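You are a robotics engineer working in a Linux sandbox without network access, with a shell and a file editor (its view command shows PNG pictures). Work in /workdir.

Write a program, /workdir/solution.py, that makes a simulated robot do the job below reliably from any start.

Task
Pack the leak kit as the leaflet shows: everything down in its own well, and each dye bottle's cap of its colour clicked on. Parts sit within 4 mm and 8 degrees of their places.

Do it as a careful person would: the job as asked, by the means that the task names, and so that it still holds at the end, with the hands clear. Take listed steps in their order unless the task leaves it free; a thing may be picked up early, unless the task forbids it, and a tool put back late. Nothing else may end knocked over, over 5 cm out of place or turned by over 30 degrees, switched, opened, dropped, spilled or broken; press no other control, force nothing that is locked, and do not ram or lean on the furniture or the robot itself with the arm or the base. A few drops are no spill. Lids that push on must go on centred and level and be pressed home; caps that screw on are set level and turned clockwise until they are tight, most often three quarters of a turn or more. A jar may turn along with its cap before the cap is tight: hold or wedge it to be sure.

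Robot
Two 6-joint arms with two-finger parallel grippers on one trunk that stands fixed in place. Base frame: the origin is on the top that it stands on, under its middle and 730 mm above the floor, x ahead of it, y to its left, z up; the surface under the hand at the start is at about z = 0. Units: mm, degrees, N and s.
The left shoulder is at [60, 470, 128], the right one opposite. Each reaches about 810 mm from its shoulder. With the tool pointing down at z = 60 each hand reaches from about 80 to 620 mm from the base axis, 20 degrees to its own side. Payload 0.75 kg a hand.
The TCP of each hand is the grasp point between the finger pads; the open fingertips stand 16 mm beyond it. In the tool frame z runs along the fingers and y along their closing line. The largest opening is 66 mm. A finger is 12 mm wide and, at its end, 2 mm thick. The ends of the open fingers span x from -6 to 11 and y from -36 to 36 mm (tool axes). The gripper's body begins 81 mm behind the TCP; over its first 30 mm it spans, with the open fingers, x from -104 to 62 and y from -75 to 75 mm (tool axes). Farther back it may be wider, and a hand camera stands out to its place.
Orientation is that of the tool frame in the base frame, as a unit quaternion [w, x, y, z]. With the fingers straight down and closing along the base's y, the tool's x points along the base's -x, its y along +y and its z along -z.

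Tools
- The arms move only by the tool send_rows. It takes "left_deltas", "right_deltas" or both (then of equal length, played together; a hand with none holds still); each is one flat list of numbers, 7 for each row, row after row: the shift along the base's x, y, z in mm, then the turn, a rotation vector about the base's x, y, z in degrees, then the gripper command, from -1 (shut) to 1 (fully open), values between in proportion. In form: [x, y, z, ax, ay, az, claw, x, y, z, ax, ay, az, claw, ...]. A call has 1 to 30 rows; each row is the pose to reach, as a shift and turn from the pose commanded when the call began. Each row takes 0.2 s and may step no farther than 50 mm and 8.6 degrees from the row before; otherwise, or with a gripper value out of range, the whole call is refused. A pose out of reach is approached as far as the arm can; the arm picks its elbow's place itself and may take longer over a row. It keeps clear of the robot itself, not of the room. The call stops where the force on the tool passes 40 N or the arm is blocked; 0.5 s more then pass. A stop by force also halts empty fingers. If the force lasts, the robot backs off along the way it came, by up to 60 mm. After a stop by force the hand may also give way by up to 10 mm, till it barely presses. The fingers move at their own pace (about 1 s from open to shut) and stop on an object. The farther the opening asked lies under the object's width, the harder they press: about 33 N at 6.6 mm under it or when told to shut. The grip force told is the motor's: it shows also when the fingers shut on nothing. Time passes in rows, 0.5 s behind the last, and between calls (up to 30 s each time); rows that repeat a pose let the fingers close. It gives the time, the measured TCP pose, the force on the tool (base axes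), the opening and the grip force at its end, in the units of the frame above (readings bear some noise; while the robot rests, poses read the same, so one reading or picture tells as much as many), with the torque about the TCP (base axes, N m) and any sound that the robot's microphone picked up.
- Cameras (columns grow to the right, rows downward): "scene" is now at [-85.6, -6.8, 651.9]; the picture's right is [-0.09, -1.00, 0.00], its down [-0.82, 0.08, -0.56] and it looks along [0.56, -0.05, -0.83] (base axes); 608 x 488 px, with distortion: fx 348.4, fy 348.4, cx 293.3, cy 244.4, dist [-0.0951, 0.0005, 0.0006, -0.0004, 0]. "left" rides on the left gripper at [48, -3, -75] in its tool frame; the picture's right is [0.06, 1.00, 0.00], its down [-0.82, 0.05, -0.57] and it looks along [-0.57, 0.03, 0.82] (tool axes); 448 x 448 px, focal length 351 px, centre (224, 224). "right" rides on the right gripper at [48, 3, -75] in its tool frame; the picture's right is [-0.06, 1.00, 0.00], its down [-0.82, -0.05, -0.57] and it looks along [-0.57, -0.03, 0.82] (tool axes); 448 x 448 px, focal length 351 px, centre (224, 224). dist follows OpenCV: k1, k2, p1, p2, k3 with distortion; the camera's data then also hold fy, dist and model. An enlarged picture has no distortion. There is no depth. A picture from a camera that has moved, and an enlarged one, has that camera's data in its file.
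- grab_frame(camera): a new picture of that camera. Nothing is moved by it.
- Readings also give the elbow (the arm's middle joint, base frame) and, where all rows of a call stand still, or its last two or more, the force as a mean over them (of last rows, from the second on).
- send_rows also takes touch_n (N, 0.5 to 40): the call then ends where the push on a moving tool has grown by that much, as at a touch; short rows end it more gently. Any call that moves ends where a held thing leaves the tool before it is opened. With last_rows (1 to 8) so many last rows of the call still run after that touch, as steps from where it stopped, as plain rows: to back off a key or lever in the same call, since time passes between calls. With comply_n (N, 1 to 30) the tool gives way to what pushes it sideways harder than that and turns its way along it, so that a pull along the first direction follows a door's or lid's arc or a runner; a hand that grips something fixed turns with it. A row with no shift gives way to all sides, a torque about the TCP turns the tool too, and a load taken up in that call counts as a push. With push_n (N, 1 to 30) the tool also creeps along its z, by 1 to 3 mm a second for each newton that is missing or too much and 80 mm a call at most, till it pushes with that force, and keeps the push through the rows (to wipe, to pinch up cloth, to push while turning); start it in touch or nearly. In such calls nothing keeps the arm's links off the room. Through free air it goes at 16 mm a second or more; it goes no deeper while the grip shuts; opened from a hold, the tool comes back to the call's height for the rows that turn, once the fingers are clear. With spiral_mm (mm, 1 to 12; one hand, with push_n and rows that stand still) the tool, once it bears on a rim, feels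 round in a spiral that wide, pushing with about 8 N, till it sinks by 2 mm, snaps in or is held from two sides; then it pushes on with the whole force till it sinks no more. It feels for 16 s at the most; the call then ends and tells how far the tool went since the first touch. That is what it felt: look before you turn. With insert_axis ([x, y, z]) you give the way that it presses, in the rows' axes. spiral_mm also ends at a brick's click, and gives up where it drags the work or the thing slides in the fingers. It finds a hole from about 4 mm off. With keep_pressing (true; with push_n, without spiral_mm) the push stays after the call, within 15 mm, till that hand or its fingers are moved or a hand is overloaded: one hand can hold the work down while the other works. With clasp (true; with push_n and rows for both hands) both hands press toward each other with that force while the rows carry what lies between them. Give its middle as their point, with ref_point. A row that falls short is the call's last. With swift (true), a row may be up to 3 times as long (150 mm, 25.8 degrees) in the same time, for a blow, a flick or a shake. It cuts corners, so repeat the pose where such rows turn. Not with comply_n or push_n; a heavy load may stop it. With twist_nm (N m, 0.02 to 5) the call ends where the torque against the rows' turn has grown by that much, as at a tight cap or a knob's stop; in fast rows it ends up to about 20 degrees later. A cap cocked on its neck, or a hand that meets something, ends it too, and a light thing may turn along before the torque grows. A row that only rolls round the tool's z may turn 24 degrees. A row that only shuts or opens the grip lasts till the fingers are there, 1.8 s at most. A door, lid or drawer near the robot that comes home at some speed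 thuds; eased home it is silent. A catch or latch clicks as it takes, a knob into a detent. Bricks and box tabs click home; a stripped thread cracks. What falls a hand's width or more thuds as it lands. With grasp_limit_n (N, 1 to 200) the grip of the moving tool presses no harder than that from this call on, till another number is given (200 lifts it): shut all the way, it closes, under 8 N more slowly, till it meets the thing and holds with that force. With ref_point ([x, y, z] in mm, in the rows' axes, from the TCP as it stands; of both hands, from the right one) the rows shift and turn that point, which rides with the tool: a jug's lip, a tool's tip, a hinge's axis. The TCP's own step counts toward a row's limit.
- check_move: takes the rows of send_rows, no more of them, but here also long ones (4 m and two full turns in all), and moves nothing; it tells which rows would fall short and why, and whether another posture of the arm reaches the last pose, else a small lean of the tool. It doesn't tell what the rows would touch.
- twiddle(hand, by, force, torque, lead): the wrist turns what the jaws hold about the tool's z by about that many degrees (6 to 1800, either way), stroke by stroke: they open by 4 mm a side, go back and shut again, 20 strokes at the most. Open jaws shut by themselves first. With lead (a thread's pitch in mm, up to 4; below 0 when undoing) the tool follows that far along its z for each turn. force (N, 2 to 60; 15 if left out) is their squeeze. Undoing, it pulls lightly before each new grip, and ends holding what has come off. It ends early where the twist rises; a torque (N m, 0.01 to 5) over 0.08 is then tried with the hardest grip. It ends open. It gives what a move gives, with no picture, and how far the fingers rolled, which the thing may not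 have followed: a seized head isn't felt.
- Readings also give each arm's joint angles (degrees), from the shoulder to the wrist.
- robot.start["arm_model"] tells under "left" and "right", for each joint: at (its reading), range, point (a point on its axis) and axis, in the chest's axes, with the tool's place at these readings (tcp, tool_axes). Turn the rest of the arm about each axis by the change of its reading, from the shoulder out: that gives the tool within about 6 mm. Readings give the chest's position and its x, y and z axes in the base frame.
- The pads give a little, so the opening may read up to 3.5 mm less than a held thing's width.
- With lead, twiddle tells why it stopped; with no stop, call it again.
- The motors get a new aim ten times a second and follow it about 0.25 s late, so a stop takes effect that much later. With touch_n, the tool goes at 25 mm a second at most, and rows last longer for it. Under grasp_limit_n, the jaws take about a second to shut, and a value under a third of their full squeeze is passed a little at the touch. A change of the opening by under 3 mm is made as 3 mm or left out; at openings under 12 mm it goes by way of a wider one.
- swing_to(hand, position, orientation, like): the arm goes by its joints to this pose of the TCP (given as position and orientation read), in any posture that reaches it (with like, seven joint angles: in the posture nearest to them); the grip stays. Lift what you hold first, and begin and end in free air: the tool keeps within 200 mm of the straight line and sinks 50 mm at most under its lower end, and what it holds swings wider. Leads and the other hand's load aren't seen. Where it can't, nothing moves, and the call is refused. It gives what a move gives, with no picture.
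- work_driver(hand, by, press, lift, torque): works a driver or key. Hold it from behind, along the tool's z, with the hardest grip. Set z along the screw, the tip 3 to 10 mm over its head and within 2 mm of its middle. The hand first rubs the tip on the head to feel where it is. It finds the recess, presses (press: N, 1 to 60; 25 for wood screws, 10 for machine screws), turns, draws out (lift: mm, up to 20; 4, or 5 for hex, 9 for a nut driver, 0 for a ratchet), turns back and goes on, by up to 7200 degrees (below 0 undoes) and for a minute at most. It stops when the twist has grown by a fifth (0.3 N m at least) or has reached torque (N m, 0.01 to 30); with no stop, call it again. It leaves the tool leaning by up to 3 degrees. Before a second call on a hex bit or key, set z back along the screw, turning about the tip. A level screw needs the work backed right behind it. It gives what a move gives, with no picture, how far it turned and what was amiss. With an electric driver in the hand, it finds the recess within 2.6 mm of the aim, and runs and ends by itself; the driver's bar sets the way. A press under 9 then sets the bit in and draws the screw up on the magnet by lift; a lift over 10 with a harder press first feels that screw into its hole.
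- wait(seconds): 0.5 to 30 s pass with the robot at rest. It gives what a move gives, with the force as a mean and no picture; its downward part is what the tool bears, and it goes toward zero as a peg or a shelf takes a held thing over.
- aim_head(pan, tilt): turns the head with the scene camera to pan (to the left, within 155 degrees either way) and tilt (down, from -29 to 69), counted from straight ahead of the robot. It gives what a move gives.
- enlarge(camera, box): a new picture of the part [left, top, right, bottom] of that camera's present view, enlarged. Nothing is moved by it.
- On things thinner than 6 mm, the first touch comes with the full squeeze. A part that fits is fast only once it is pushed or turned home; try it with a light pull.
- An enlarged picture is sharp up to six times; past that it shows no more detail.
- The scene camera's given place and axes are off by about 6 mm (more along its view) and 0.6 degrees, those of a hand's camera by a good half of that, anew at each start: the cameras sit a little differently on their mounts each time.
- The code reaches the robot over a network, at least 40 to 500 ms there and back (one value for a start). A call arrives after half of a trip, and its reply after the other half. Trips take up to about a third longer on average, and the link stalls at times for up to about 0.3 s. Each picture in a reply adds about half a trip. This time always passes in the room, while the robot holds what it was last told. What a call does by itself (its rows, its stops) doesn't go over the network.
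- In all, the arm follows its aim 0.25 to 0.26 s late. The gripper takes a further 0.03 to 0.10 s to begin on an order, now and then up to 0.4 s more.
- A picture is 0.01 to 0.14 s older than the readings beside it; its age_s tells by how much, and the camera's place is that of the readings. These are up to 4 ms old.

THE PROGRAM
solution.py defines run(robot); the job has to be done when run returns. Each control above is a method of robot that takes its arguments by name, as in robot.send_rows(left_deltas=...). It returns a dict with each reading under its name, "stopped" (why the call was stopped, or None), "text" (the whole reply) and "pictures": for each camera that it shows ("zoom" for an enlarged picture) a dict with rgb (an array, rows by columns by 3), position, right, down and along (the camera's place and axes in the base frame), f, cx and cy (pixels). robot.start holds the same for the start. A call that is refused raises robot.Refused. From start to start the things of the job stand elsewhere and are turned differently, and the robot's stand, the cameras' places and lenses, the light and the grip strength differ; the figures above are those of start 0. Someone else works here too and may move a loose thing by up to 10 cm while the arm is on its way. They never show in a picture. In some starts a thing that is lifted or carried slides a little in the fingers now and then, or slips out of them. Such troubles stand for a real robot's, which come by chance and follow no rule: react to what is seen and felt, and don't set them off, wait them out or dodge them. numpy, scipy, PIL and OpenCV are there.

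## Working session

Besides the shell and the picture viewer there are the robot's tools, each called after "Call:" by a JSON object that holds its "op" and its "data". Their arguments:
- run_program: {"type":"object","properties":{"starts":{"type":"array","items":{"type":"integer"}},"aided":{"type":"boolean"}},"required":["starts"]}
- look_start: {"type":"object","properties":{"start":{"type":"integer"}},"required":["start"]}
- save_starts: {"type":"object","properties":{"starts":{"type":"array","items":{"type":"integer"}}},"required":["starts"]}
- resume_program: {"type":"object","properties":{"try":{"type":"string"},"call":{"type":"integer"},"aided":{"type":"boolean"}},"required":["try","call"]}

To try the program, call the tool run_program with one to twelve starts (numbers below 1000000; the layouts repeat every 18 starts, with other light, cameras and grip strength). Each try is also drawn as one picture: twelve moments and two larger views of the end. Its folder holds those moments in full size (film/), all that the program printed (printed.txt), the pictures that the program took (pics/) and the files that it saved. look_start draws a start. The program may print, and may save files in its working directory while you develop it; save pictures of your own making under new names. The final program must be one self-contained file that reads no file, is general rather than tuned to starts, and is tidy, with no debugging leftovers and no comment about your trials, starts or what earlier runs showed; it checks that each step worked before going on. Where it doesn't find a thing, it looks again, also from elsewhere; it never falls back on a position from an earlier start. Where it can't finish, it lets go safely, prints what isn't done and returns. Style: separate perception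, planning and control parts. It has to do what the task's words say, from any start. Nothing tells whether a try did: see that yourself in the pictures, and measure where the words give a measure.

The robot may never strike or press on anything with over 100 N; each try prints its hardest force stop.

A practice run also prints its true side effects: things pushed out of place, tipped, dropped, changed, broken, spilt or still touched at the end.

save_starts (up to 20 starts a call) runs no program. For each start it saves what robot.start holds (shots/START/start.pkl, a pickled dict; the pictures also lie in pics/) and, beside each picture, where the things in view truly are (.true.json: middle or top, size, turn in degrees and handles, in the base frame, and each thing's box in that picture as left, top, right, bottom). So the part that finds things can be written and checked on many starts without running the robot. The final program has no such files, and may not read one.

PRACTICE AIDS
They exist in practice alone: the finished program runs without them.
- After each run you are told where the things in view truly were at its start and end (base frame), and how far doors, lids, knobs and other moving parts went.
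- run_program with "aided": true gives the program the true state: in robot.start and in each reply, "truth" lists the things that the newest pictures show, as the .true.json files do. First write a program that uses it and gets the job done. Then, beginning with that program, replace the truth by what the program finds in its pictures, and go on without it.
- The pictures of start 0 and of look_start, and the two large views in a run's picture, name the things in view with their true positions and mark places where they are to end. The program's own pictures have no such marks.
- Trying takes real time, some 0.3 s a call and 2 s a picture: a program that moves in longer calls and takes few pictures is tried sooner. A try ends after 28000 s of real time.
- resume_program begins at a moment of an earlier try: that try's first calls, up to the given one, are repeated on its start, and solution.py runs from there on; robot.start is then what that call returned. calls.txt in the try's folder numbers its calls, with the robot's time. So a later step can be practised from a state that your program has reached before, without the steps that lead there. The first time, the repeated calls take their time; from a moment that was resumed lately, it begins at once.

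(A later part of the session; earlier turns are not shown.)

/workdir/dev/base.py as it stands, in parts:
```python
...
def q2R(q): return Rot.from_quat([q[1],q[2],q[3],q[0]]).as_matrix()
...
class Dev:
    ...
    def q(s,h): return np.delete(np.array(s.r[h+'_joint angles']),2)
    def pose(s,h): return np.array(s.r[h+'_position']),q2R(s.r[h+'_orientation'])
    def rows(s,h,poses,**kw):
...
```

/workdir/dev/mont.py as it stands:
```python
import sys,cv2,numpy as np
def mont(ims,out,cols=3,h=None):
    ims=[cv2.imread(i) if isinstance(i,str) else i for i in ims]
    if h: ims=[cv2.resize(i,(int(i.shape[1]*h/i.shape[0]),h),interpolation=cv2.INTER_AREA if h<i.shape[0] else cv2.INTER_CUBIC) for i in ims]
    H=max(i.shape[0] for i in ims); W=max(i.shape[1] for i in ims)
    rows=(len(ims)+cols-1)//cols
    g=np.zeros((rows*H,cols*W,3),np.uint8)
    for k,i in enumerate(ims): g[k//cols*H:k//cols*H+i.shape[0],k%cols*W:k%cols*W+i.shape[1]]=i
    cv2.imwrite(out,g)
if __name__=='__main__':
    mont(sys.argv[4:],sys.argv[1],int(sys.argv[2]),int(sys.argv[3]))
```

```bash
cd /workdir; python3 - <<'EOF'
import sys; sys.path.insert(0,'/workdir/dev')
from base import *
np.set_printoptions(precision=2,suppress=True,linewidth=200)
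D=pickle.load(open('runs/008_start0/log.pkl','rb'))
M=D['moves']
prev=None
for i,m in enumerate(M[:52]):
    dq=m['qc']-prev if prev is not None else 0*m['qc']; prev=m['qc']
    print(m['h'][0],m['tag'],np.sign(dq).astype(int),'e',m['q']-m['qc'],'q',m['qc'][1:5].round(0),'F',m['F'])
try:
    import matplotlib; print('mpl',matplotlib.__version__)
except Exception as e: print(e)
EOF
```

```text
l swing [0 0 0 0 0 0] e [ 0.42  1.47 -0.06 -0.1  -0.31  0.32] q [-17. 103.  -0.  93.] F [2.9, -0.6, 1.3]
r swing [0 0 0 0 0 0] e [-0.28  1.57 -0.06  0.   -0.31 -0.38] q [-17. 103.   0.  93.] F [4.4, -0.7, 2.5]
l big [ 1  1 -1  1 -1 -1] e [-0.12  0.33  0.93 -0.18  0.36 -0.02] q [35. 61. 17. 68.] F [-2.9, 4.6, -1.5]
l big [ 1 -1  1  1 -1  1] e [ 0.01  2.55 -0.26 -0.45  0.47  0.27] q [18. 87. 19. 42.] F [3.7, -3.9, -0.1]
l big [-1  1 -1 -1  1 -1] e [0.23 0.56 0.64 0.02 0.04 0.25] q [45. 35.  2. 87.] F [-4.8, 5.4, -2.6]
l big [ 1 -1  1 -1 -1 -1] e [-0.09  2.82 -0.2  -0.26  0.71  0.42] q [29. 75. -2. 43.] F [3.2, -4.2, -0.3]
l big [ 1  1 -1  1  1  1] e [-0.13  0.57  0.36  0.12  0.27 -0.17] q [39. 60.  6. 44.] F [-1.9, 1.7, -0.2]
l big [-1 -1  1 -1  1 -1] e [ 0.19  2.55  0.07  0.23 -0.2   0.2 ] q [24. 70. -6. 72.] F [2.5, -4.2, -0.5]
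l big [-1  1 -1  1 -1  1] e [ 0.26  0.27  0.93 -0.25  0.43 -0.08] q [37. 59.  6. 66.] F [-2.9, 3.2, -0.7]
l big [ 1  1  1 -1 -1  1] e [-0.1   0.52  0.01  0.09  0.31 -0.19] q [ 39.  61. -16.  45.] F [0.5, 0.0, 1.5]
l big [-1 -1  1  1 -1 -1] e [ 0.23  2.69 -0.19 -0.48 -0.08  0.48] q [27. 79. 26. 45.] F [4.4, -3.6, -1.0]
l big [ 1  1 -1 -1  1  1] e [-0.2   0.33  0.85  0.13 -0.17 -0.06] q [46. 37.  3. 77.] F [-3.8, 6.3, -1.3]
l big [ 1 -1  1  1 -1  1] e [-0.12  3.18 -0.33 -0.18  0.84 -0.18] q [43. 46.  5. 64.] F [4.1, -7.8, 0.8]
l big [-1 -1  1 -1  1 -1] e [ 0.11  2.92 -0.24  0.13  0.16  0.19] q [ 33.  60. -17.  65.] F [4.1, -6.0, -1.0]
l big [-1  1 -1 -1 -1  1] e [ 0.04  0.38  0.91 -0.01  0.34 -0.09] q [ 41.  57. -20.  43.] F [-3.3, 2.8, 0.4]
l big [-1  1 -1  1  1  1] e [ 0.22  0.33  1.17 -0.24 -0.41 -0.25] q [49. 37. -9. 92.] F [-4.8, 6.1, -2.4]
l big [ 1 -1  1 -1 -1 -1] e [-0.14  2.79 -0.19  0.45  0.64 -0.14] q [ 27.  75. -23.  38.] F [2.5, -5.2, -0.3]
l big [-1  1 -1  1  1 -1] e [ 0.19  0.06  1.42 -0.23 -0.77  0.14] q [ 36.  60. -11.  59.] F [-3.0, 4.8, -1.5]
l step [ 1 -1  1  1 -1  1] e [-0.06  0.33  1.07 -0.28 -0.42 -0.21] q [ 36.  60. -11.  59.] F [-2.7, 3.4, -0.5]
l step [ 1 -1  1  1 -1  1] e [-0.11  0.51  0.72  0.17 -0.17 -0.26] q [ 36.  60. -11.  59.] F [-2.6, 3.3, -0.7]
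l step [ 1 -1  1  1 -1  1] e [-0.16  0.68  0.47  0.02  0.08 -0.41] q [ 35.  61. -10.  59.] F [-2.6, 3.4, -0.4]
l step [ 1 -1  1  1 -1  1] e [-0.31  0.86  0.02  0.07  0.23 -0.46] q [ 35.  61. -10.  58.] F [0.0, 0.3, 1.1]
l step [ 1 -1  1  1 -1  1] e [-0.16  1.03 -0.03  0.02  0.28 -0.31] q [ 35.  61. -10.  58.] F [2.5, -2.0, 0.7]
l step [ 1 -1  1  1 -1  1] e [-0.21  1.21 -0.08 -0.03  0.33 -0.26] q [ 35.  61. -10.  58.] F [1.8, -3.3, 0.3]
l step [ 1 -1  1  1 -1  1] e [-0.06  1.38 -0.13 -0.28  0.48 -0.01] q [35. 62. -9. 58.] F [0.9, -2.5, 1.5]
l step [ 1 -1  1  1 -1  1] e [-0.11  1.56  0.32 -0.43 -0.07  0.24] q [35. 62. -9. 57.] F [1.9, -2.8, 0.8]
l step [-1  1 -1 -1  1 -1] e [ 0.24  1.38  0.67 -0.08 -0.42  0.49] q [35. 62. -9. 58.] F [0.2, -1.8, 0.0]
l step [-1  1 -1 -1  1 -1] e [ 0.19  1.21  0.82 -0.03 -0.17  0.24] q [ 35.  61. -10.  58.] F [-1.2, 1.1, -0.6]
l step [-1  1 -1 -1  1 -1] e [ 0.04  1.03  1.07  0.12 -0.42  0.09] q [ 35.  61. -10.  58.] F [-1.0, 0.8, -0.4]
l step [-1  1 -1 -1  1 -1] e [ 0.19  0.86  1.12  0.07 -0.47  0.14] q [ 35.  61. -10.  58.] F [-2.5, 3.9, -1.0]
l step [-1  1 -1 -1  1 -1] e [ 0.04  0.68  0.97  0.42 -0.32 -0.11] q [ 35.  61. -10.  59.] F [-1.5, 2.2, 0.0]
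l step [-1  1 -1 -1  1 -1] e [ 0.09  0.61  0.82  0.57 -0.17 -0.26] q [ 36.  60. -11.  59.] F [-2.8, 3.7, -1.3]
l step [-1  1 -1 -1  1 -1] e [ 0.14  0.43  1.07  0.22 -0.42 -0.11] q [ 36.  60. -11.  59.] F [-1.2, 1.9, -0.4]
l step [-1  1 -1 -1  1 -1] e [ 0.09  0.26  1.22  0.27 -0.67 -0.16] q [ 36.  60. -11.  59.] F [-3.4, 4.8, -1.6]
l step [-1  1 -1 -1  1 -1] e [ 0.24  0.38  0.97 -0.08 -0.22  0.09] q [ 36.  60. -11.  60.] F [-3.1, 4.8, -2.1]
l step [-1  1 -1 -1  1 -1] e [ 0.09  0.21  1.12  0.17 -0.47  0.24] q [ 36.  59. -12.  60.] F [-2.1, 3.2, -1.6]
l step [-1  1 -1 -1  1 -1] e [ 0.14  0.43  0.87  0.02 -0.22  0.19] q [ 36.  59. -12.  60.] F [-3.4, 4.1, -0.7]
l step [-1  1 -1 -1  1 -1] e [ 0.09  0.36  0.92  0.27 -0.37  0.04] q [ 37.  59. -12.  60.] F [-2.9, 5.0, -1.3]
l step [-1  1 -1 -1  1 -1] e [ 0.24  0.38  0.97  0.02 -0.32  0.09] q [ 37.  59. -12.  61.] F [-3.7, 5.2, -0.5]
l step [-1  1 -1 -1  1 -1] e [ 0.09  0.31  0.92  0.27 -0.57 -0.06] q [ 37.  58. -13.  61.] F [-2.7, 5.8, -1.4]
l step [-1  1 -1 -1  1 -1] e [ 0.14  0.33  0.97  0.12 -0.52 -0.01] q [ 37.  58. -13.  61.] F [-2.4, 2.3, 0.1]
l step [-1  1 -1 -1  1 -1] e [0.19 0.66 0.32 0.17 0.23 0.04] q [ 37.  58. -13.  61.] F [-2.5, 3.2, -1.0]
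l step [ 1 -1  1  1 -1  1] e [-0.06  0.93  0.07 -0.18  0.28 -0.11] q [ 37.  58. -13.  61.] F [-0.1, 2.0, -0.4]
l step [ 1 -1  1  1 -1  1] e [-0.21  1.11 -0.08 -0.13  0.43 -0.16] q [ 37.  58. -13.  61.] F [2.1, -2.6, 1.0]
l step [ 1 -1  1  1 -1  1] e [-0.06  1.28 -0.23  0.22  0.58 -0.31] q [ 37.  59. -12.  61.] F [0.8, -1.8, 0.2]
l step [ 1 -1  1  1 -1  1] e [-0.21  1.46 -0.28 -0.03  0.43 -0.26] q [ 37.  59. -12.  60.] F [1.9, -3.0, 1.0]
l step [ 1 -1  1  1 -1  1] e [-0.06  1.63 -0.23 -0.28  0.48 -0.01] q [ 36.  59. -12.  60.] F [1.6, -2.9, 0.8]
l step [ 1 -1  1  1 -1  1] e [-0.11  1.71  0.42 -0.33 -0.07  0.14] q [ 36.  59. -12.  60.] F [2.8, -3.4, 0.2]
l step [ 1 -1  1  1 -1  1] e [-0.06  1.88  0.17 -0.38  0.08  0.19] q [ 36.  60. -11.  60.] F [0.9, -1.5, -0.2]
l step [ 1 -1  1  1 -1  1] e [-0.11  2.06  0.02 -0.13  0.33 -0.16] q [ 36.  60. -11.  59.] F [2.0, -2.5, -0.1]
l big [-1 -1  1  1 -1  1] e [ 0.13  2.89 -0.04 -0.2   0.37 -0.12] q [34. 62. -0. 49.] F [2.6, -3.4, -0.8]
l big [ 1  1 -1  1  1  1] e [-0.15  0.52  0.44 -0.13  0.12 -0.26] q [37. 48.  9. 88.] F [-3.7, 5.9, -1.6]
No module named 'matplotlib'
```

```bash
cd /workdir; python3 - <<'EOF'
import sys; sys.path.insert(0,'/workdir/dev')
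from base import *; from mont import mont
D=pickle.load(open('runs/008_start0/log.pkl','rb')); L=D['log']
p=L[0]['pic']
def proj(p,X):
    d=X-p['position']; z=d@p['along']
    return np.stack([p['f']*(d@p['right'])/z+p['cx'],p['f']*(d@p['down'])/z+p['cy']],-1)
s=3.5
v,u=np.mgrid[0:int(220*s),0:int(360*s)]
X=np.stack([433+110-v/s,-70+180-u/s,np.full(u.shape,44.)],-1)
uv=proj(p,X).astype(np.float32)
im=cv2.remap(p['rgb'][...,::-1].copy(),uv[...,0],uv[...,1],cv2.INTER_CUBIC)
for x in range(-100,101,20): cv2.putText(im,str(x),(0,int((110-x)*s)+4),0,.4,(255,255,255)); im[int((110-x)*s),30::6]=255
for y in range(-160,161,20): cv2.putText(im,str(y),(int((180-y)*s)-12,12),0,.4,(255,255,255)); im[20::6,int((180-y)*s)]=255
cv2.imwrite('tmp/a.png',im)
cal=[x for x in L if x['tag']=='cal']
mont([x['pic']['rgb'][...,::-1] for x in cal[::8][:6]],'tmp/b.png',3)
EOF
```

```text
(no output)
```

View /workdir/tmp/a.png

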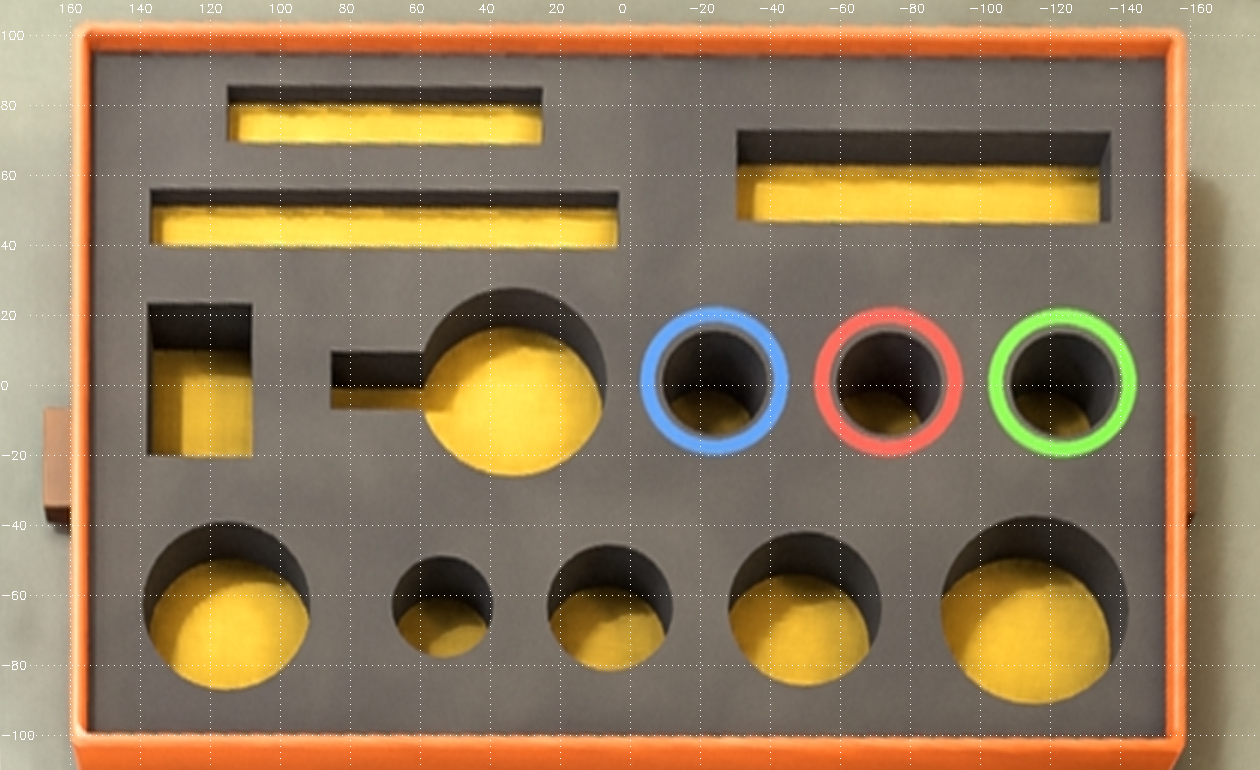

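View /workdir/tmp/b.png

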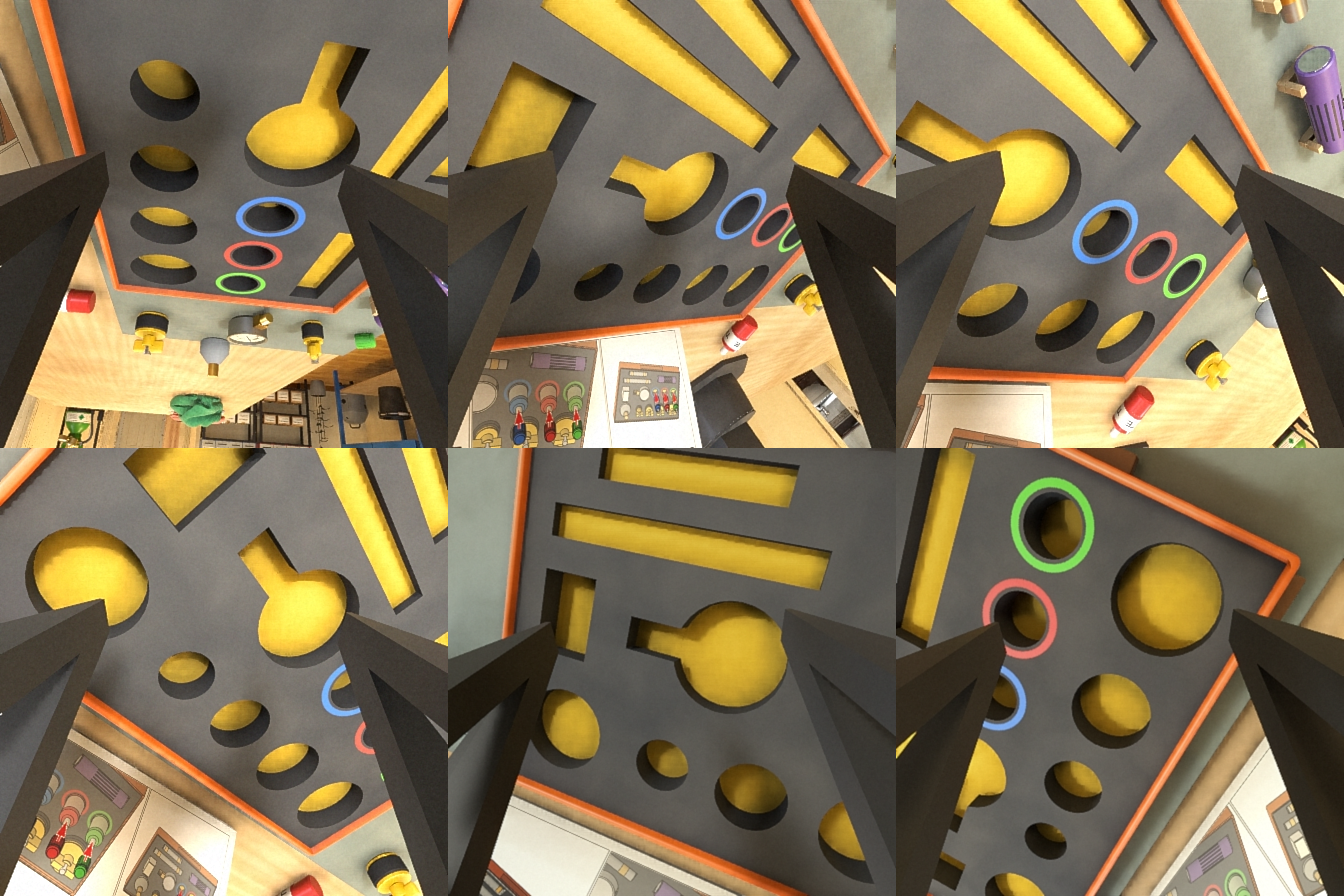

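```bash
cd /workdir
mkdir -p src; cat > src/a_geom.py <<'EOF'
import cv2
import numpy as np
from scipy.spatial.transform import Rotation

# ======================================================================================
# Geometry: poses are 4 x 4 matrices, lengths mm, angles degrees
# ======================================================================================

X, Y, Z = np.eye(3)


def rot(vector):
    return Rotation.from_rotvec(np.radians(np.asarray(vector, float))).as_matrix()


def rotvec(matrix):
    return np.degrees(Rotation.from_matrix(matrix[..., :3, :3]).as_rotvec())


def pose(position=(0, 0, 0), turn=np.eye(3)):
    position, turn = np.asarray(position, float), np.asarray(turn, float)
    out = np.zeros(np.broadcast_shapes(position.shape[:-1], turn.shape[:-2]) + (4, 4))
    out[..., :3, :3], out[..., :3, 3], out[..., 3, 3] = turn, position, 1
    return out


def inverse(T):
    back = np.swapaxes(T[..., :3, :3], -1, -2)
    return pose(-(back @ T[..., :3, 3:])[..., 0], back)


def apply(T, points):
    return np.asarray(points, float) @ np.swapaxes(T[..., :3, :3], -1, -2) + T[..., None, :3, 3]


def shifted(T, shift):
    return pose(T[..., :3, 3] + shift, T[..., :3, :3])


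def turned(T, turn, about):
    """T turned about a point that is given in the same frame as T."""
    return pose(about + turn @ (T[:3, 3] - about), turn @ T[:3, :3])


def unit(v):
    return v / (np.linalg.norm(v, axis=-1, keepdims=True) + 1e-12)


def wrap(angle, period=360):
    return (angle + period / 2) % period - period / 2


def angle_between(a, b):
    return np.degrees(np.arccos(np.clip(unit(a) @ unit(b), -1, 1)))


def swing(a, b):
    """The least rotation that takes direction a to direction b."""
    return rot(unit(np.cross(a, b)) * angle_between(a, b))


def heading(v):
    return np.degrees(np.arctan2(v[1], v[0]))
EOF
cat > src/b_solids.py <<'EOF'


# ======================================================================================
# Shapes: convex solids that can be hit by rays and that know their edges
# ======================================================================================

PAINTS = {
    'yellow': (235, 185, 45), 'floor': (215, 165, 35), 'rubber': (48, 45, 42), 'steel': (175, 170, 160),
    'brass': (190, 135, 45), 'white': (240, 232, 215), 'grey': (150, 147, 145), 'purple': (120, 65, 150),
    'red': (215, 50, 40), 'green': (75, 175, 45), 'blue': (55, 105, 200), 'orange': (225, 105, 45),
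    'foam': (92, 86, 82), 'wall': (52, 48, 42), 'mat': (145, 145, 122), 'table': (230, 180, 115),
    'wood': (215, 170, 115), 'finger': (42, 38, 32), 'red ring': (225, 95, 80), 'green ring': (120, 215, 80),
    'blue ring': (95, 145, 220), 'unknown': (128, 128, 128)}
PAINT = {name: k for k, name in enumerate(PAINTS)}


def outline(corners, spacing):
    """Points along a closed polygon, with the direction of its sides."""
    points, ways = [], []
    for a, b in zip(corners, np.roll(corners, -1, 0)):
        n = max(2, int(np.linalg.norm(b - a) / spacing))
        points.append(a + (b - a) * (np.arange(n)[:, None] + .5) / n)
        ways.append(np.tile(unit(b - a), (n, 1)))
    return np.vstack(points), np.vstack(ways)


def circle(radius, z, spacing, centre=(0, 0)):
    a = np.linspace(0, 2 * np.pi, max(16, int(2 * np.pi * radius / spacing)), endpoint=False)
    points = np.c_[centre[0] + radius * np.cos(a), centre[1] + radius * np.sin(a), np.full(len(a), z)]
    return points, np.c_[-np.sin(a), np.cos(a), 0 * a]


def joined(curves):
    return tuple(np.vstack(column) for column in zip(*curves))


class Convex:
    """A convex solid: the space behind all of its planes."""

    def set_planes(self, normals, offsets, place, paint):
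        self.place, self.paint = place, PAINT[paint]
        self.normals = (normals @ place[:3, :3].T).astype(np.float32)
        self.offsets = (offsets + self.normals @ place[:3, 3]).astype(np.float32)

    def placed(self, curve):
        return apply(self.place, curve[0]), curve[1] @ self.place[:3, :3].T

    def hit(self, origin, rays):
        """How far each ray goes till it enters the solid (inf if it misses), and the paint met there."""
        rate = self.normals @ rays.T.astype(np.float32)
        rate[np.abs(rate) < 1e-9] = 1e-9
        t = (self.offsets - self.normals @ origin.astype(np.float32))[:, None] / rate
        enter, leave = np.where(rate < 0, t, -np.inf).max(0), np.where(rate > 0, t, np.inf).min(0)
        return np.where((enter < leave) & (enter > 0), enter, np.inf), self.paint

    def edges(self, eye):
        return self.creases


class Prism(Convex):
    """A solid between two convex polygons with corresponding corners."""

    def __init__(self, lower, upper, paint, place=np.eye(4), spacing=2.5):
        lower, upper = np.array(lower, float), np.array(upper, float)
        sides = [np.array([lower[k - 1], lower[k], upper[k], upper[k - 1]]) for k in range(len(lower))]
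        faces, middle = [lower, upper] + sides, np.vstack([lower, upper]).mean(0)
        normals = np.array([unit(np.cross(f - f.mean(0), np.roll(f, -1, 0) - f.mean(0)).sum(0)) for f in faces])
        centres = np.array([f.mean(0) for f in faces])
        normals *= np.sign(((centres - middle) * normals).sum(1))[:, None]
        self.set_planes(normals, (normals * centres).sum(1), place, paint)
        uprights = [[part[:len(part) // 2] for part in outline(np.array(ends), spacing)] for ends in zip(lower, upper)]
        self.creases = self.placed(joined([outline(lower, spacing), outline(upper, spacing)] + uprights))


def block(xs, ys, zs, paint, place=np.eye(4), spacing=2.5):
    ring = [(xs[0], ys[0]), (xs[1], ys[0]), (xs[1], ys[1]), (xs[0], ys[1])]
    return Prism([(*c, zs[0]) for c in ring], [(*c, zs[1]) for c in ring], paint, place, spacing)


class Cone(Convex):
    """A cylinder or cut-off cone round the z axis of its place."""

    def __init__(self, r0, z0, r1, z1, paint, place=np.eye(4), spacing=2.):
        self.r0, self.z0, self.z1, self.slope = r0, z0, z1, (r1 - r0) / (z1 - z0)
        a = np.linspace(0, 2 * np.pi, 24, endpoint=False)
        normals = np.vstack([np.c_[np.cos(a), np.sin(a), np.full(24, -self.slope)], -Z, Z])
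        self.set_planes(normals, np.r_[np.full(24, r0 - self.slope * z0), -z0, z1], place, paint)
        self.creases = self.placed(joined([circle(r0, z0, spacing), circle(r1, z1, spacing)]))
        n = max(1, int((z1 - z0) / spacing))
        self.levels = z0 + (z1 - z0) * (np.arange(n) + .5) / n

    def edges(self, eye):
        """The two rims, and the two lines where the side turns away from the eye."""
        eye = (eye - self.place[:3, 3]) @ self.place[:3, :3]
        cosine = (self.r0 + self.slope * (eye[2] - self.z0)) / (np.hypot(*eye[:2]) + 1e-9)
        if abs(cosine) >= 1:
            return self.creases
        curves, r = [self.creases], self.r0 + self.slope * (self.levels - self.z0)
        for a in np.arctan2(eye[1], eye[0]) + np.array([-1, 1]) * np.arccos(cosine):
            way = unit(np.array([self.slope * np.cos(a), self.slope * np.sin(a), 1]))
            curves.append(self.placed((np.c_[r * np.cos(a), r * np.sin(a), self.levels], np.tile(way, (len(r), 1)))))
        return joined(curves)


def lathe(profile, place=np.eye(4), spacing=2.):
    """A turned shape from (radius, height, paint) corners; the paint is that of the stretch below a corner."""
    return [Cone(a[0], a[1], b[0], b[1], b[2], place, spacing) for a, b in zip(profile, profile[1:]) if b[1] > a[1]]


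class Well:
    """A round (size: radius) or square-cornered (size: half sides) cut in the foam."""

    def __init__(self, x, y, size, depth, ring=None):
        self.centre, self.size, self.depth, self.ring = np.array([x, y], float), np.array(size, float), depth, ring

    def holds(self, xy):
        if self.size.ndim:
            return (np.abs(xy - self.centre) < self.size).all(-1)
        return np.linalg.norm(xy - self.centre, axis=-1) < self.size

    def rim(self, z, spacing=3.):
        if not self.size.ndim:
            return circle(self.size, z, spacing, self.centre)
        corners = self.centre + self.size * np.array([(-1, -1), (1, -1), (1, 1), (-1, 1)])
        return outline(np.c_[corners, np.full(4, z)], spacing)


class Foam:
    """The foam of the case, its top at z = 0, with its wells and the coloured rings round some of them."""

    def __init__(self, half, wells, ring):
        self.half, self.wells, self.ring = np.array(half), wells, ring
        curves = [well.rim(z) for well in wells for z in (0, -well.depth)]
        curves += [circle(r, 0, 3., well.centre) for well in wells if well.ring for r in ring]
        self.creases = joined(curves + [Well(0, 0, half, 0).rim(0, 6.)])

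    def edges(self, eye):
        return self.creases

    def hit(self, origin, rays):
        fall = np.minimum(rays[:, 2], -1e-9)

        def meet(z):
            t = (z - origin[2]) / fall
            return t, origin[:2] + t[:, None] * rays[:, :2]

        t, top = meet(0)
        t = np.where((np.abs(top) < self.half).all(1) & (t > 0), t, np.inf)
        paint = np.full(len(rays), PAINT['foam'])
        for depth in {well.depth for well in self.wells}:
            group = [well for well in self.wells if well.depth == depth]
            deep, low = meet(-depth)
            opening = np.any([well.holds(top) for well in group], 0)
            paint[opening] = PAINT['wall']
            share = np.zeros(len(rays))
            inside = opening.copy()
            for s in np.linspace(0, 1, 7)[1:]:
                inside[inside] = np.any([well.holds((top + s * (low - top))[inside]) for well in group], 0)
                share[inside] = s
            paint[inside] = PAINT['floor']
            t[opening] += (share * (deep - t))[opening]
        for well in self.wells:
            if well.ring:
                r = np.linalg.norm(top - well.centre, axis=1)
                paint[(r > self.ring[0]) & (r < self.ring[1])] = PAINT[well.ring + ' ring']
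        return t, paint


class Shape:
    """Solids that move as one."""

    def __init__(self, solids):
        self.solids = solids
        points = np.vstack([solid.creases[0] for solid in solids])
        self.low, self.high = points.min(0), points.max(0)
        self.middle = (self.low + self.high) / 2
        self.reach = np.linalg.norm(points - self.middle, axis=1).max() + 1

    def edges(self, eye):
        return joined([solid.edges(eye) for solid in self.solids])


def cast(bodies, origin, rays):
    """For each ray the distance to the first of the (shape, pose) bodies that it meets, the paint, and which body."""
    depth = np.full(len(rays), np.inf)
    paint, which = np.full(len(rays), PAINT['unknown']), np.full(len(rays), -1)
    for k, (shape, T) in enumerate(bodies):
        start, ways = (origin - T[:3, 3]) @ T[:3, :3], rays @ T[:3, :3]
        to_middle = shape.middle - start
        near = np.flatnonzero(to_middle @ to_middle - (ways @ to_middle) ** 2 < shape.reach ** 2)
        for solid in shape.solids if len(near) else ():
            t, met = solid.hit(start, ways[near])
            first = t < depth[near]
            index = near[first]
            depth[index], paint[index], which[index] = t[first], met[first] if np.ndim(met) else met, k
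    return depth, paint, which
EOF
cat > src/d_vision.py <<'EOF'


# ======================================================================================
# Perception: pictures, and fitting shapes to their edges
# ======================================================================================

def tones(rgb):
    """Colours as (red against green, yellow against blue, brightness), all blind to the light's strength."""
    log = np.log(np.asarray(rgb, np.float32) + 20)
    return log @ np.array([[.9, .45, .2], [-.9, .45, .2], [0, -.9, .2]], np.float32)


PAINT_TONES = tones(list(PAINTS.values()))


class View:
    """A picture without distortion, and the pose of its camera (x right, y down, z along the view)."""

    def __init__(self, picture, place=None):
        self.rgb, self.f = picture['rgb'], picture['f']
        self.centre = np.array([picture['cx'], picture['cy']]) - .5
        self.size = np.array(self.rgb.shape[1::-1])
        if place is None:
            axes = np.array([picture[k] for k in ('right', 'down', 'along')]).T
            place = pose(picture['position'], Rotation.from_matrix(axes).as_matrix())
        self.place = place
        self.tones = cv2.GaussianBlur(tones(self.rgb), (0, 0), .8)

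    @property
    def eye(self):
        return self.place[:3, 3]

    def project(self, points):
        local = (np.asarray(points, float) - self.eye) @ self.place[:3, :3]
        return local[..., :2] / np.maximum(local[..., 2:], 1e-3) * self.f + self.centre

    def rays(self, pixels):
        flat = (np.asarray(pixels, float) - self.centre) / self.f
        return unit(np.concatenate([flat, np.ones_like(flat[..., :1])], -1)) @ self.place[:3, :3].T

    def on_level(self, pixels, z):
        rays = self.rays(pixels)
        return self.eye + rays * (z - self.eye[2]) / rays[..., 2:]

    def shows(self, pixels, margin=3):
        return ((pixels > margin) & (pixels < self.size - 1 - margin)).all(-1)

    def sample(self, pixels):
        pixels = pixels.astype(np.float32)
        return cv2.remap(self.tones, pixels[..., 0], pixels[..., 1], cv2.INTER_LINEAR, borderMode=cv2.BORDER_REPLICATE)


class Contour:
    """The edges of a shape that should show in a view, each with the change of tone expected across it."""

    def __init__(self, view, shape, T, around, most=700):
        self.view = view
        points, ways = shape.edges((view.eye - T[:3, 3]) @ T[:3, :3])
        keep = np.flatnonzero(view.shows(view.project(apply(T, points))))
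        keep = keep[::len(keep) // (2 * most) + 1]
        self.points, self.ways = points[keep], ways[keep]
        pixels, normals, scale = self.project(T)
        step = normals * np.maximum(.45 * scale, 1.1)[:, None]
        depth, paint, which = (a.reshape(2, -1) for a in cast(
            [(shape, T)] + around, view.eye, view.rays(np.vstack([pixels - step, pixels + step]))))
        beyond = depth - np.linalg.norm(apply(T, self.points) - view.eye, axis=1)
        slack = 1.5 + 6 * np.maximum(.45, 1.1 / scale)
        seen = ((np.abs(beyond) < slack) & (which == 0)).any(0) & ((beyond > -slack) | (which == 0)).all(0)
        change = PAINT_TONES[paint[1]] - PAINT_TONES[paint[0]]
        seen &= (beyond > -2 * slack).all(0) & (np.linalg.norm(change, axis=1) > .12)
        self.points, self.ways, self.change, self.paints = self.points[seen], self.ways[seen], change[seen], paint.T[seen]

    def project(self, T):
        """Where the edge points fall, the edges' normals there, and pixels per mm."""
        world = apply(T, self.points)
        pixels = self.view.project(world)
        along = unit(self.view.project(world + .1 * self.ways @ T[:3, :3].T) - pixels)
        return pixels, along[:, ::-1] * (1, -1), self.view.f / np.linalg.norm(world - self.view.eye, axis=1)

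    def strength(self, pixels, normals, offsets):
        """How well the picture's change of tone matches the expected one, at these offsets across each edge."""
        line = pixels[:, None] + normals[:, None] * offsets[:, None]
        along, across = 1.2 * normals[:, None, ::-1] * (1, -1), 1.2 * normals[:, None]
        change = sum(self.view.sample(line + k * along + across) - self.view.sample(line + k * along - across)
                     for k in (-1, 1)) / 2
        expected = np.linalg.norm(self.change, axis=1)[:, None]
        match = np.maximum((change * self.change[:, None]).sum(-1) / expected, 0)
        return match ** 3 / ((change ** 2).sum(-1) + 1e-6) / (.15 + .3 * expected)

    def search(self, T, reach):
        """The picture's edge next to each expected one: where it lies, and how far it can be trusted."""
        pixels, normals, scale = self.project(T)
        span = float(np.clip(reach * np.median(scale), 2.5, 70))
        offsets = np.linspace(-span, span, 2 * int(min(span, 30) + 1) + 1)
        strength = self.strength(pixels, normals, offsets)
        peak = (strength[:, 1:-1] >= strength[:, :-2]) & (strength[:, 1:-1] >= strength[:, 2:])
        liking = np.sqrt(strength[:, 1:-1]) * peak * np.exp(-(offsets[1:-1] / span) ** 2 * .7)
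        best, rows = liking.argmax(1) + 1, np.arange(len(pixels))
        before, top, after = (strength[rows, best + k] for k in (-1, 0, 1))
        fine = np.clip(.5 * (before - after) / np.minimum(before - 2 * top + after, -1e-9), -.5, .5)
        found = pixels + normals * (offsets[best] + fine * (offsets[1] - offsets[0]))[:, None]
        return found, np.clip((top - .08) / .3, 0, 1) * peak.any(1) * self.view.shows(found)

    def equations(self, T, pivot, found):
        """Distances (mm) to the found edges, and their change with a shift (mm) and a turn (degrees) about pivot."""
        pixels, normals, scale = self.project(T)
        world = apply(T, self.points)
        local = (world - self.view.eye) @ self.view.place[:3, :3]
        slope = np.c_[normals, -(normals * local[:, :2]).sum(1) / local[:, 2]] * self.view.f / local[:, 2:]
        slope = slope @ self.view.place[:3, :3].T / scale[:, None]
        return ((found - pixels) * normals).sum(1) / scale, np.c_[slope, np.radians(np.cross(world - pivot, slope))], scale


class Fit:
    """A shape's pose, fitted to the edges in some views.

    spread is the doubt about the guess: three shifts (mm) and three turns (degrees) in the axes of the views' frame.
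    quality is the share of the expected edges that the pictures bear out.
    """

    def __init__(self, views, shape, guess, around, spread, reach=4., pivot=None, most=700):
        local_pivot = shape.middle if pivot is None else np.asarray(pivot, float)
        self.pose, self.quality, self.count, self.contours = guess, 0., 0, []
        prior = np.diag(np.asarray(spread, float) ** -2.) if np.ndim(spread) == 1 else np.linalg.inv(spread)
        self.information, start = prior, apply(guess, [local_pivot])[0]
        reaches = [r for r in (16, 11, 7, 4.5, 3, 2, 1.3) if r < reach * 1.2] + [.8, .6]
        for k, r in enumerate(reaches):
            if k % 2 == 0:
                self.contours = [c for c in (Contour(v, shape, self.pose, around, most) for v in views) if len(c.points)]
            if sum(len(c.points) for c in self.contours) < 12:
                return
            matches = [c.search(self.pose, r) for c in self.contours]
            trust = np.concatenate([m[1] for m in matches])
            for _ in range(3):
                centre = apply(self.pose, [local_pivot])[0]
                error, slope, scale = (np.concatenate(a) for a in zip(
                    *[c.equations(self.pose, centre, m[0]) for c, m in zip(self.contours, matches)]))
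                width = np.maximum(.3 * r, .6 / scale)
                weight = trust / (1 + (error / width) ** 2) ** 2 / (3 * width) ** 2
                self.information = prior + (slope.T * weight) @ slope
                strayed = np.r_[centre - start, rotvec(self.pose @ inverse(guess))]
                step = np.linalg.solve(self.information, (slope.T * weight) @ error - prior @ strayed)
                self.pose = shifted(turned(self.pose, rot(step[3:]), centre), step[:3])
        self.good = (trust > .25) & (np.abs(error) < np.maximum(.45, 1.2 / scale))
        self.count, self.quality = int(self.good.sum()), float(self.good.mean())
EOF
cat > dev/casefit.py <<'EOF'
import sys; sys.path.insert(0,'/workdir/dev')
import pickle
for f in ('a_geom','b_solids','d_vision'): exec(open(f'/workdir/src/{f}.py').read())
import base
from mont import mont
np.set_printoptions(precision=2,suppress=True,linewidth=200)
W0=dict(b52=(-64,-115.5,27,14.01),b42=(-64,-50,22,14.02),b34=(-64,5.5,18,14.03),b27=(-64,53.5,14.5,14.04),bell=(-64,115,24,13.05),
 green=(0,-123.5,15,22.06),red=(0,-74,15,22.07),blue=(0,-24.5,15,22.08),gauge=(0,33.5,26.5,13),stem=(0,65,(8,20),13),pack=(0,123,(22,15),16),
 torch=(59,-84,(13,53),11),lrod=(47,70,(8,67),6),srod=(76,70,(8,45),6.01))
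def case_shape(W,half=(98,154),ring=(17,21),rimh=3,wall=4):
    wells=[Well(*v,ring=k if k in('red','green','blue') else None) for k,v in W.items()]
    a,b=half
    rims=[block((-a-wall,-a),(-b-wall,b+wall),(-30,rimh),'orange',spacing=6),block((a,a+wall),(-b-wall,b+wall),(-30,rimh),'orange',spacing=6),
          block((-a,a),(-b-wall,-b),(-30,rimh),'orange',spacing=6),block((-a,a),(b,b+wall),(-30,rimh),'orange',spacing=6)]
    return Shape([Foam(half,wells,ring)]+rims)
def draw(fit,k=0,scale=1):
    c=fit.contours[k]; im=cv2.resize(c.view.rgb[...,::-1].copy(),None,fx=scale,fy=scale,interpolation=cv2.INTER_CUBIC)
    off=sum(len(x.points) for x in fit.contours[:k])
    for p,g in zip(c.project(fit.pose)[0],fit.good[off:]): cv2.circle(im,tuple(np.round(((p+.5)*scale-.5)*8).astype(int)),8,(0,255,0) if g else (255,0,255),-1,cv2.LINE_AA,3)
    return im
FING=Shape([Prism([(-8,s*31,18),(13,s*31,18),(13,s*37,18),(-8,s*37,18)],[(-12,s*31,-60),(22,s*31,-60),(22,s*80,-60),(-12,s*80,-60)],'finger') for s in(1,-1)])
GROUND=Shape([block((300,720),(-480,350),(0,12),'mat',spacing=100),block((-300,720),(-900,900),(-10,0),'table',spacing=100)])
def toolpose(x): 
    h=x['cam']; return pose(x['read'][h+'_position'],base.q2R(x['read'][h+'_orientation']))
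if __name__=='__main__':
    import time
    D=pickle.load(open('/workdir/runs/008_start0/log.pkl','rb')); L=[x for x in D['log'] if x['tag']=='cal']
    S=case_shape(W0); ims=[]; C=pose([433,-70,43])
    for x in L[::8]:
        v=View(x['pic']); t=time.time()
        f=Fit([v],S,C,[(FING,toolpose(x)),(GROUND,np.eye(4))],[20,20,20,4,4,4],reach=16)
        print(f.quality,f.count,f.pose[:3,3]-C[:3,3],rotvec(f.pose),time.time()-t); ims.append(draw(f))
    mont(ims[:6],'/workdir/tmp/b.png',3)
EOF
python3 dev/casefit.py
```

```text
0.75 339 [5.78 6.62 0.71] [0.05 3.02 3.82] 0.04894304275512695
0.6861167002012073 341 [8.71 2.82 4.92] [-0.77  3.39  3.62] 0.054494380950927734
0.7622080679405521 359 [4.99 2.4  2.99] [-1.11  2.95  4.01] 0.05354952812194824
0.7011834319526628 237 [7.79 4.88 0.3 ] [-0.66  1.95  4.16] 0.0550687313079834
0.7563527653213752 506 [-2.69  2.67  0.09] [ 2.95  0.75 -1.21] 0.07892298698425293
0.6747572815533981 278 [-5.22  6.82 -1.5 ] [ 3.1   1.18 -1.04] 0.0568537712097168
0.6427350427350428 376 [-2.22  2.47 -1.52] [ 2.25  1.42 -0.33] 0.06634783744812012
0.7079889807162535 257 [2.51 4.11 8.71] [ 2.92  0.59 -1.45] 0.05085635185241699<string>:161: RuntimeWarning: invalid value encountered in multiply
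```

View /workdir/tmp/b.png

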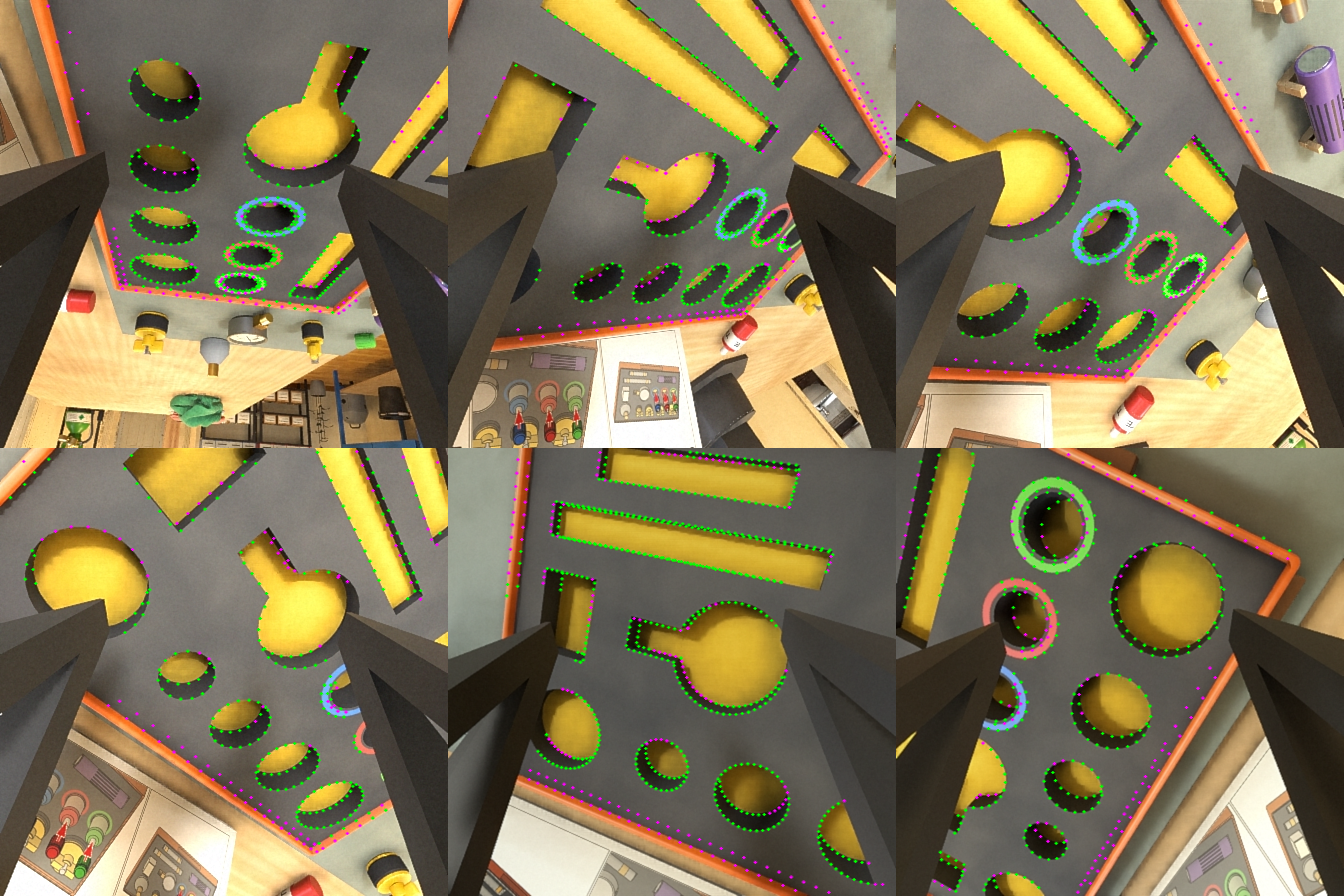

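```bash
cd /workdir; python3 - <<'EOF'
import re
s=open('src/b_solids.py').read()
s=s.replace("""        t = np.where((np.abs(top) < self.half).all(1) & (t > 0), t, np.inf)
        paint""","""        met = (np.abs(top) < self.half).all(1) & (t > 0)
        level, paint = t.copy(), np.full(len(rays), PAINT['foam'])
        XXpaint""").replace("""        XXpaint = np.full(len(rays), PAINT['foam'])\n""","").replace("(share * (deep - t))[opening]","(share * (deep - level))[opening]").replace("        return t, paint\n","        return np.where(met, t, np.inf), paint\n")
open('src/b_solids.py','w').write(s)
EOF
cat > dev/ba.py <<'EOF'
from scipy.spatial import cKDTree
def refine(make,P,free,obs,rounds=4,reach=(3,2,1.3,1.3),verbose=True,sig=3.):
    """obs: list of dict(views,pose,around,spread). P: dict of params; free: names to refine"""
    P=dict(P)
    for it in range(rounds):
        S=make(P); pert=[make({**P,k:P[k]+1e-3}) for k in free]
        H=np.eye(len(free))/sig**2; g=np.zeros(len(free)); Q=[]; E=[]
        rch=reach[min(it,len(reach)-1)]
        for o in obs:
            f=Fit(o['views'],S,o['pose'],o['around'],o['spread'],reach=max(rch,o.pop('reach',0)))
            o['fit']=f
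            if f.quality<.3: Q.append(f.quality); continue
            o['pose']=f.pose; Q.append(f.quality)
            A=[];B=[];e=[];w=[]
            for c in f.contours:
                found,trust=c.search(f.pose,rch)
                err,J,sc=c.equations(f.pose,apply(f.pose,[S.middle])[0],found)
                eye=(c.view.eye-f.pose[:3,3])@f.pose[:3,:3]
                p0=S.edges(eye)[0]; idx=cKDTree(p0).query(c.points)[1]
                cols=[]
                for s2 in pert:
                    p1=s2.edges(eye)[0]
                    d=(p1[idx]-p0[idx])/1e-3 if len(p1)==len(p0) else np.zeros((len(idx),3))
                    cols.append(((d@f.pose[:3,:3].T)*J[:,:3]).sum(1))
                width=np.maximum(.3*rch,.6/sc)
                A.append(J);B.append(np.array(cols).T);e.append(err);w.append(trust/(1+(err/width)**2)**2/width**2)
            A,B,e,w=(np.concatenate(x) for x in(A,B,e,w))
            U=np.linalg.inv((A.T*w)@A+np.diag(np.asarray(o['spread'],float)**-2.)); W=(A.T*w)@B
            H+=(B.T*w)@B-W.T@U@W; g+=(B.T*w)@e-W.T@U@((A.T*w)@e); E.append(np.median(np.abs(e)))
        st=np.linalg.solve(H,g); sd=np.sqrt(np.diag(np.linalg.inv(H)))
        for k,s in zip(free,st): P[k]+=float(np.clip(s,-3,3))
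        if verbose: print('round',it,'q %.3f min %.2f'%(np.mean(Q),np.min(Q)),'med err %.3f'%np.mean(E),'max step %.2f'%np.abs(st).max(),flush=True)
    if verbose: print(' '.join('%s=%.2f%s'%(k,P[k],'?' if s>.3 else '') for k,s in zip(free,sd)))
    return P
EOF
cat > dev/caseba.py <<'EOF'
exec(open('/workdir/dev/casefit.py').read().split("if __name__")[0]); exec(open('/workdir/dev/ba.py').read())
P={}
for k,(x,y,s,d) in W0.items():
    P[k+'.x']=x*1.01+.013;P[k+'.y']=y*1.01+.013;P[k+'.d']=d
    if np.ndim(s): P[k+'.a'],P[k+'.b']=s[0]+.013,s[1]+.013
    else: P[k+'.r']=s+.013
P.update({'green.y':-125,'blue.y':-25,'green.x':0,'blue.x':0,'hx':101.1,'hy':157.1,'r0':17.01,'r1':21.2,'rimh':2,'wall':3.1,'ox':0,'oy':0})
del P['stem.d']
def make(P):
    W={k:(P[k+'.x'],P[k+'.y'],P[k+'.r'] if k+'.r' in P else (P[k+'.a'],P[k+'.b']),P[k+'.d' if k!='stem' else 'gauge.d']) for k in W0}
    return case_shape(W,(P['hx'],P['hy']),(P['r0'],P['r1']),P['rimh'],P['wall'])
free=[k for k in P if k not in('green.y','blue.y','green.x','blue.x','ox','oy','stem.b')]
obs=[]
for r in (0,18):
    for x in [x for x in pickle.load(open(f'/workdir/runs/008_start{r}/log.pkl','rb'))['log'] if x['tag']=='cal'][r//18::2]:
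        obs.append(dict(views=[View(x['pic'])],pose=pose([433,-70,43]),around=[(FING,toolpose(x)),(GROUND,np.eye(4))],spread=[20,20,20,4,4,4],reach=16))
P=refine(make,P,free,obs,rounds=5)
pickle.dump(P,open('/workdir/tmp/caseP.pkl','wb'))
mont([draw(o['fit']) for o in obs[::11]],'/workdir/tmp/b.png',3)
EOF
timeout 550 python3 dev/caseba.py
```

```text
round 0 q 0.679 min 0.53 med err 0.408 max step 1.89
round 1 q 0.819 min 0.66 med err 0.202 max step 0.98
round 2 q 0.853 min 0.72 med err 0.163 max step 0.21
round 3 q 0.860 min 0.71 med err 0.154 max step 0.18
round 4 q 0.866 min 0.76 med err 0.150 max step 0.19
b52.x=-65.30 b52.y=-117.06 b52.d=15.02 b52.r=26.93 b42.x=-65.38 b42.y=-51.09 b42.d=15.11 b42.r=21.96 b34.x=-65.49 b34.y=4.99 b34.d=15.28 b34.r=17.98 b27.x=-65.56 b27.y=53.16 b27.d=15.28 b27.r=14.46 bell.x=-65.62 bell.y=115.47 bell.d=12.76 bell.r=24.03 green.d=19.27 green.r=14.76 red.x=0.03 red.y=-74.95 red.d=19.47 red.r=14.79 blue.d=19.82 blue.r=14.94 gauge.x=-0.25 gauge.y=33.27 gauge.d=12.00 gauge.r=27.05 stem.x=-0.23 stem.y=65.70 stem.a=8.39 pack.x=-0.28 pack.y=123.55 pack.d=14.84 pack.a=22.09 pack.b=15.09 torch.x=59.98 torch.y=-84.92 torch.d=9.51 torch.a=13.15 torch.b=53.78 lrod.x=46.94 lrod.y=70.51 lrod.d=4.25 lrod.a=8.16 lrod.b=67.56 srod.x=77.04 srod.y=70.57 srod.d=4.27 srod.a=8.19 srod.b=45.51 hx=104.15 hy=157.32 r0=16.92 r1=21.46 rimh=3.19 wall=2.56
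```

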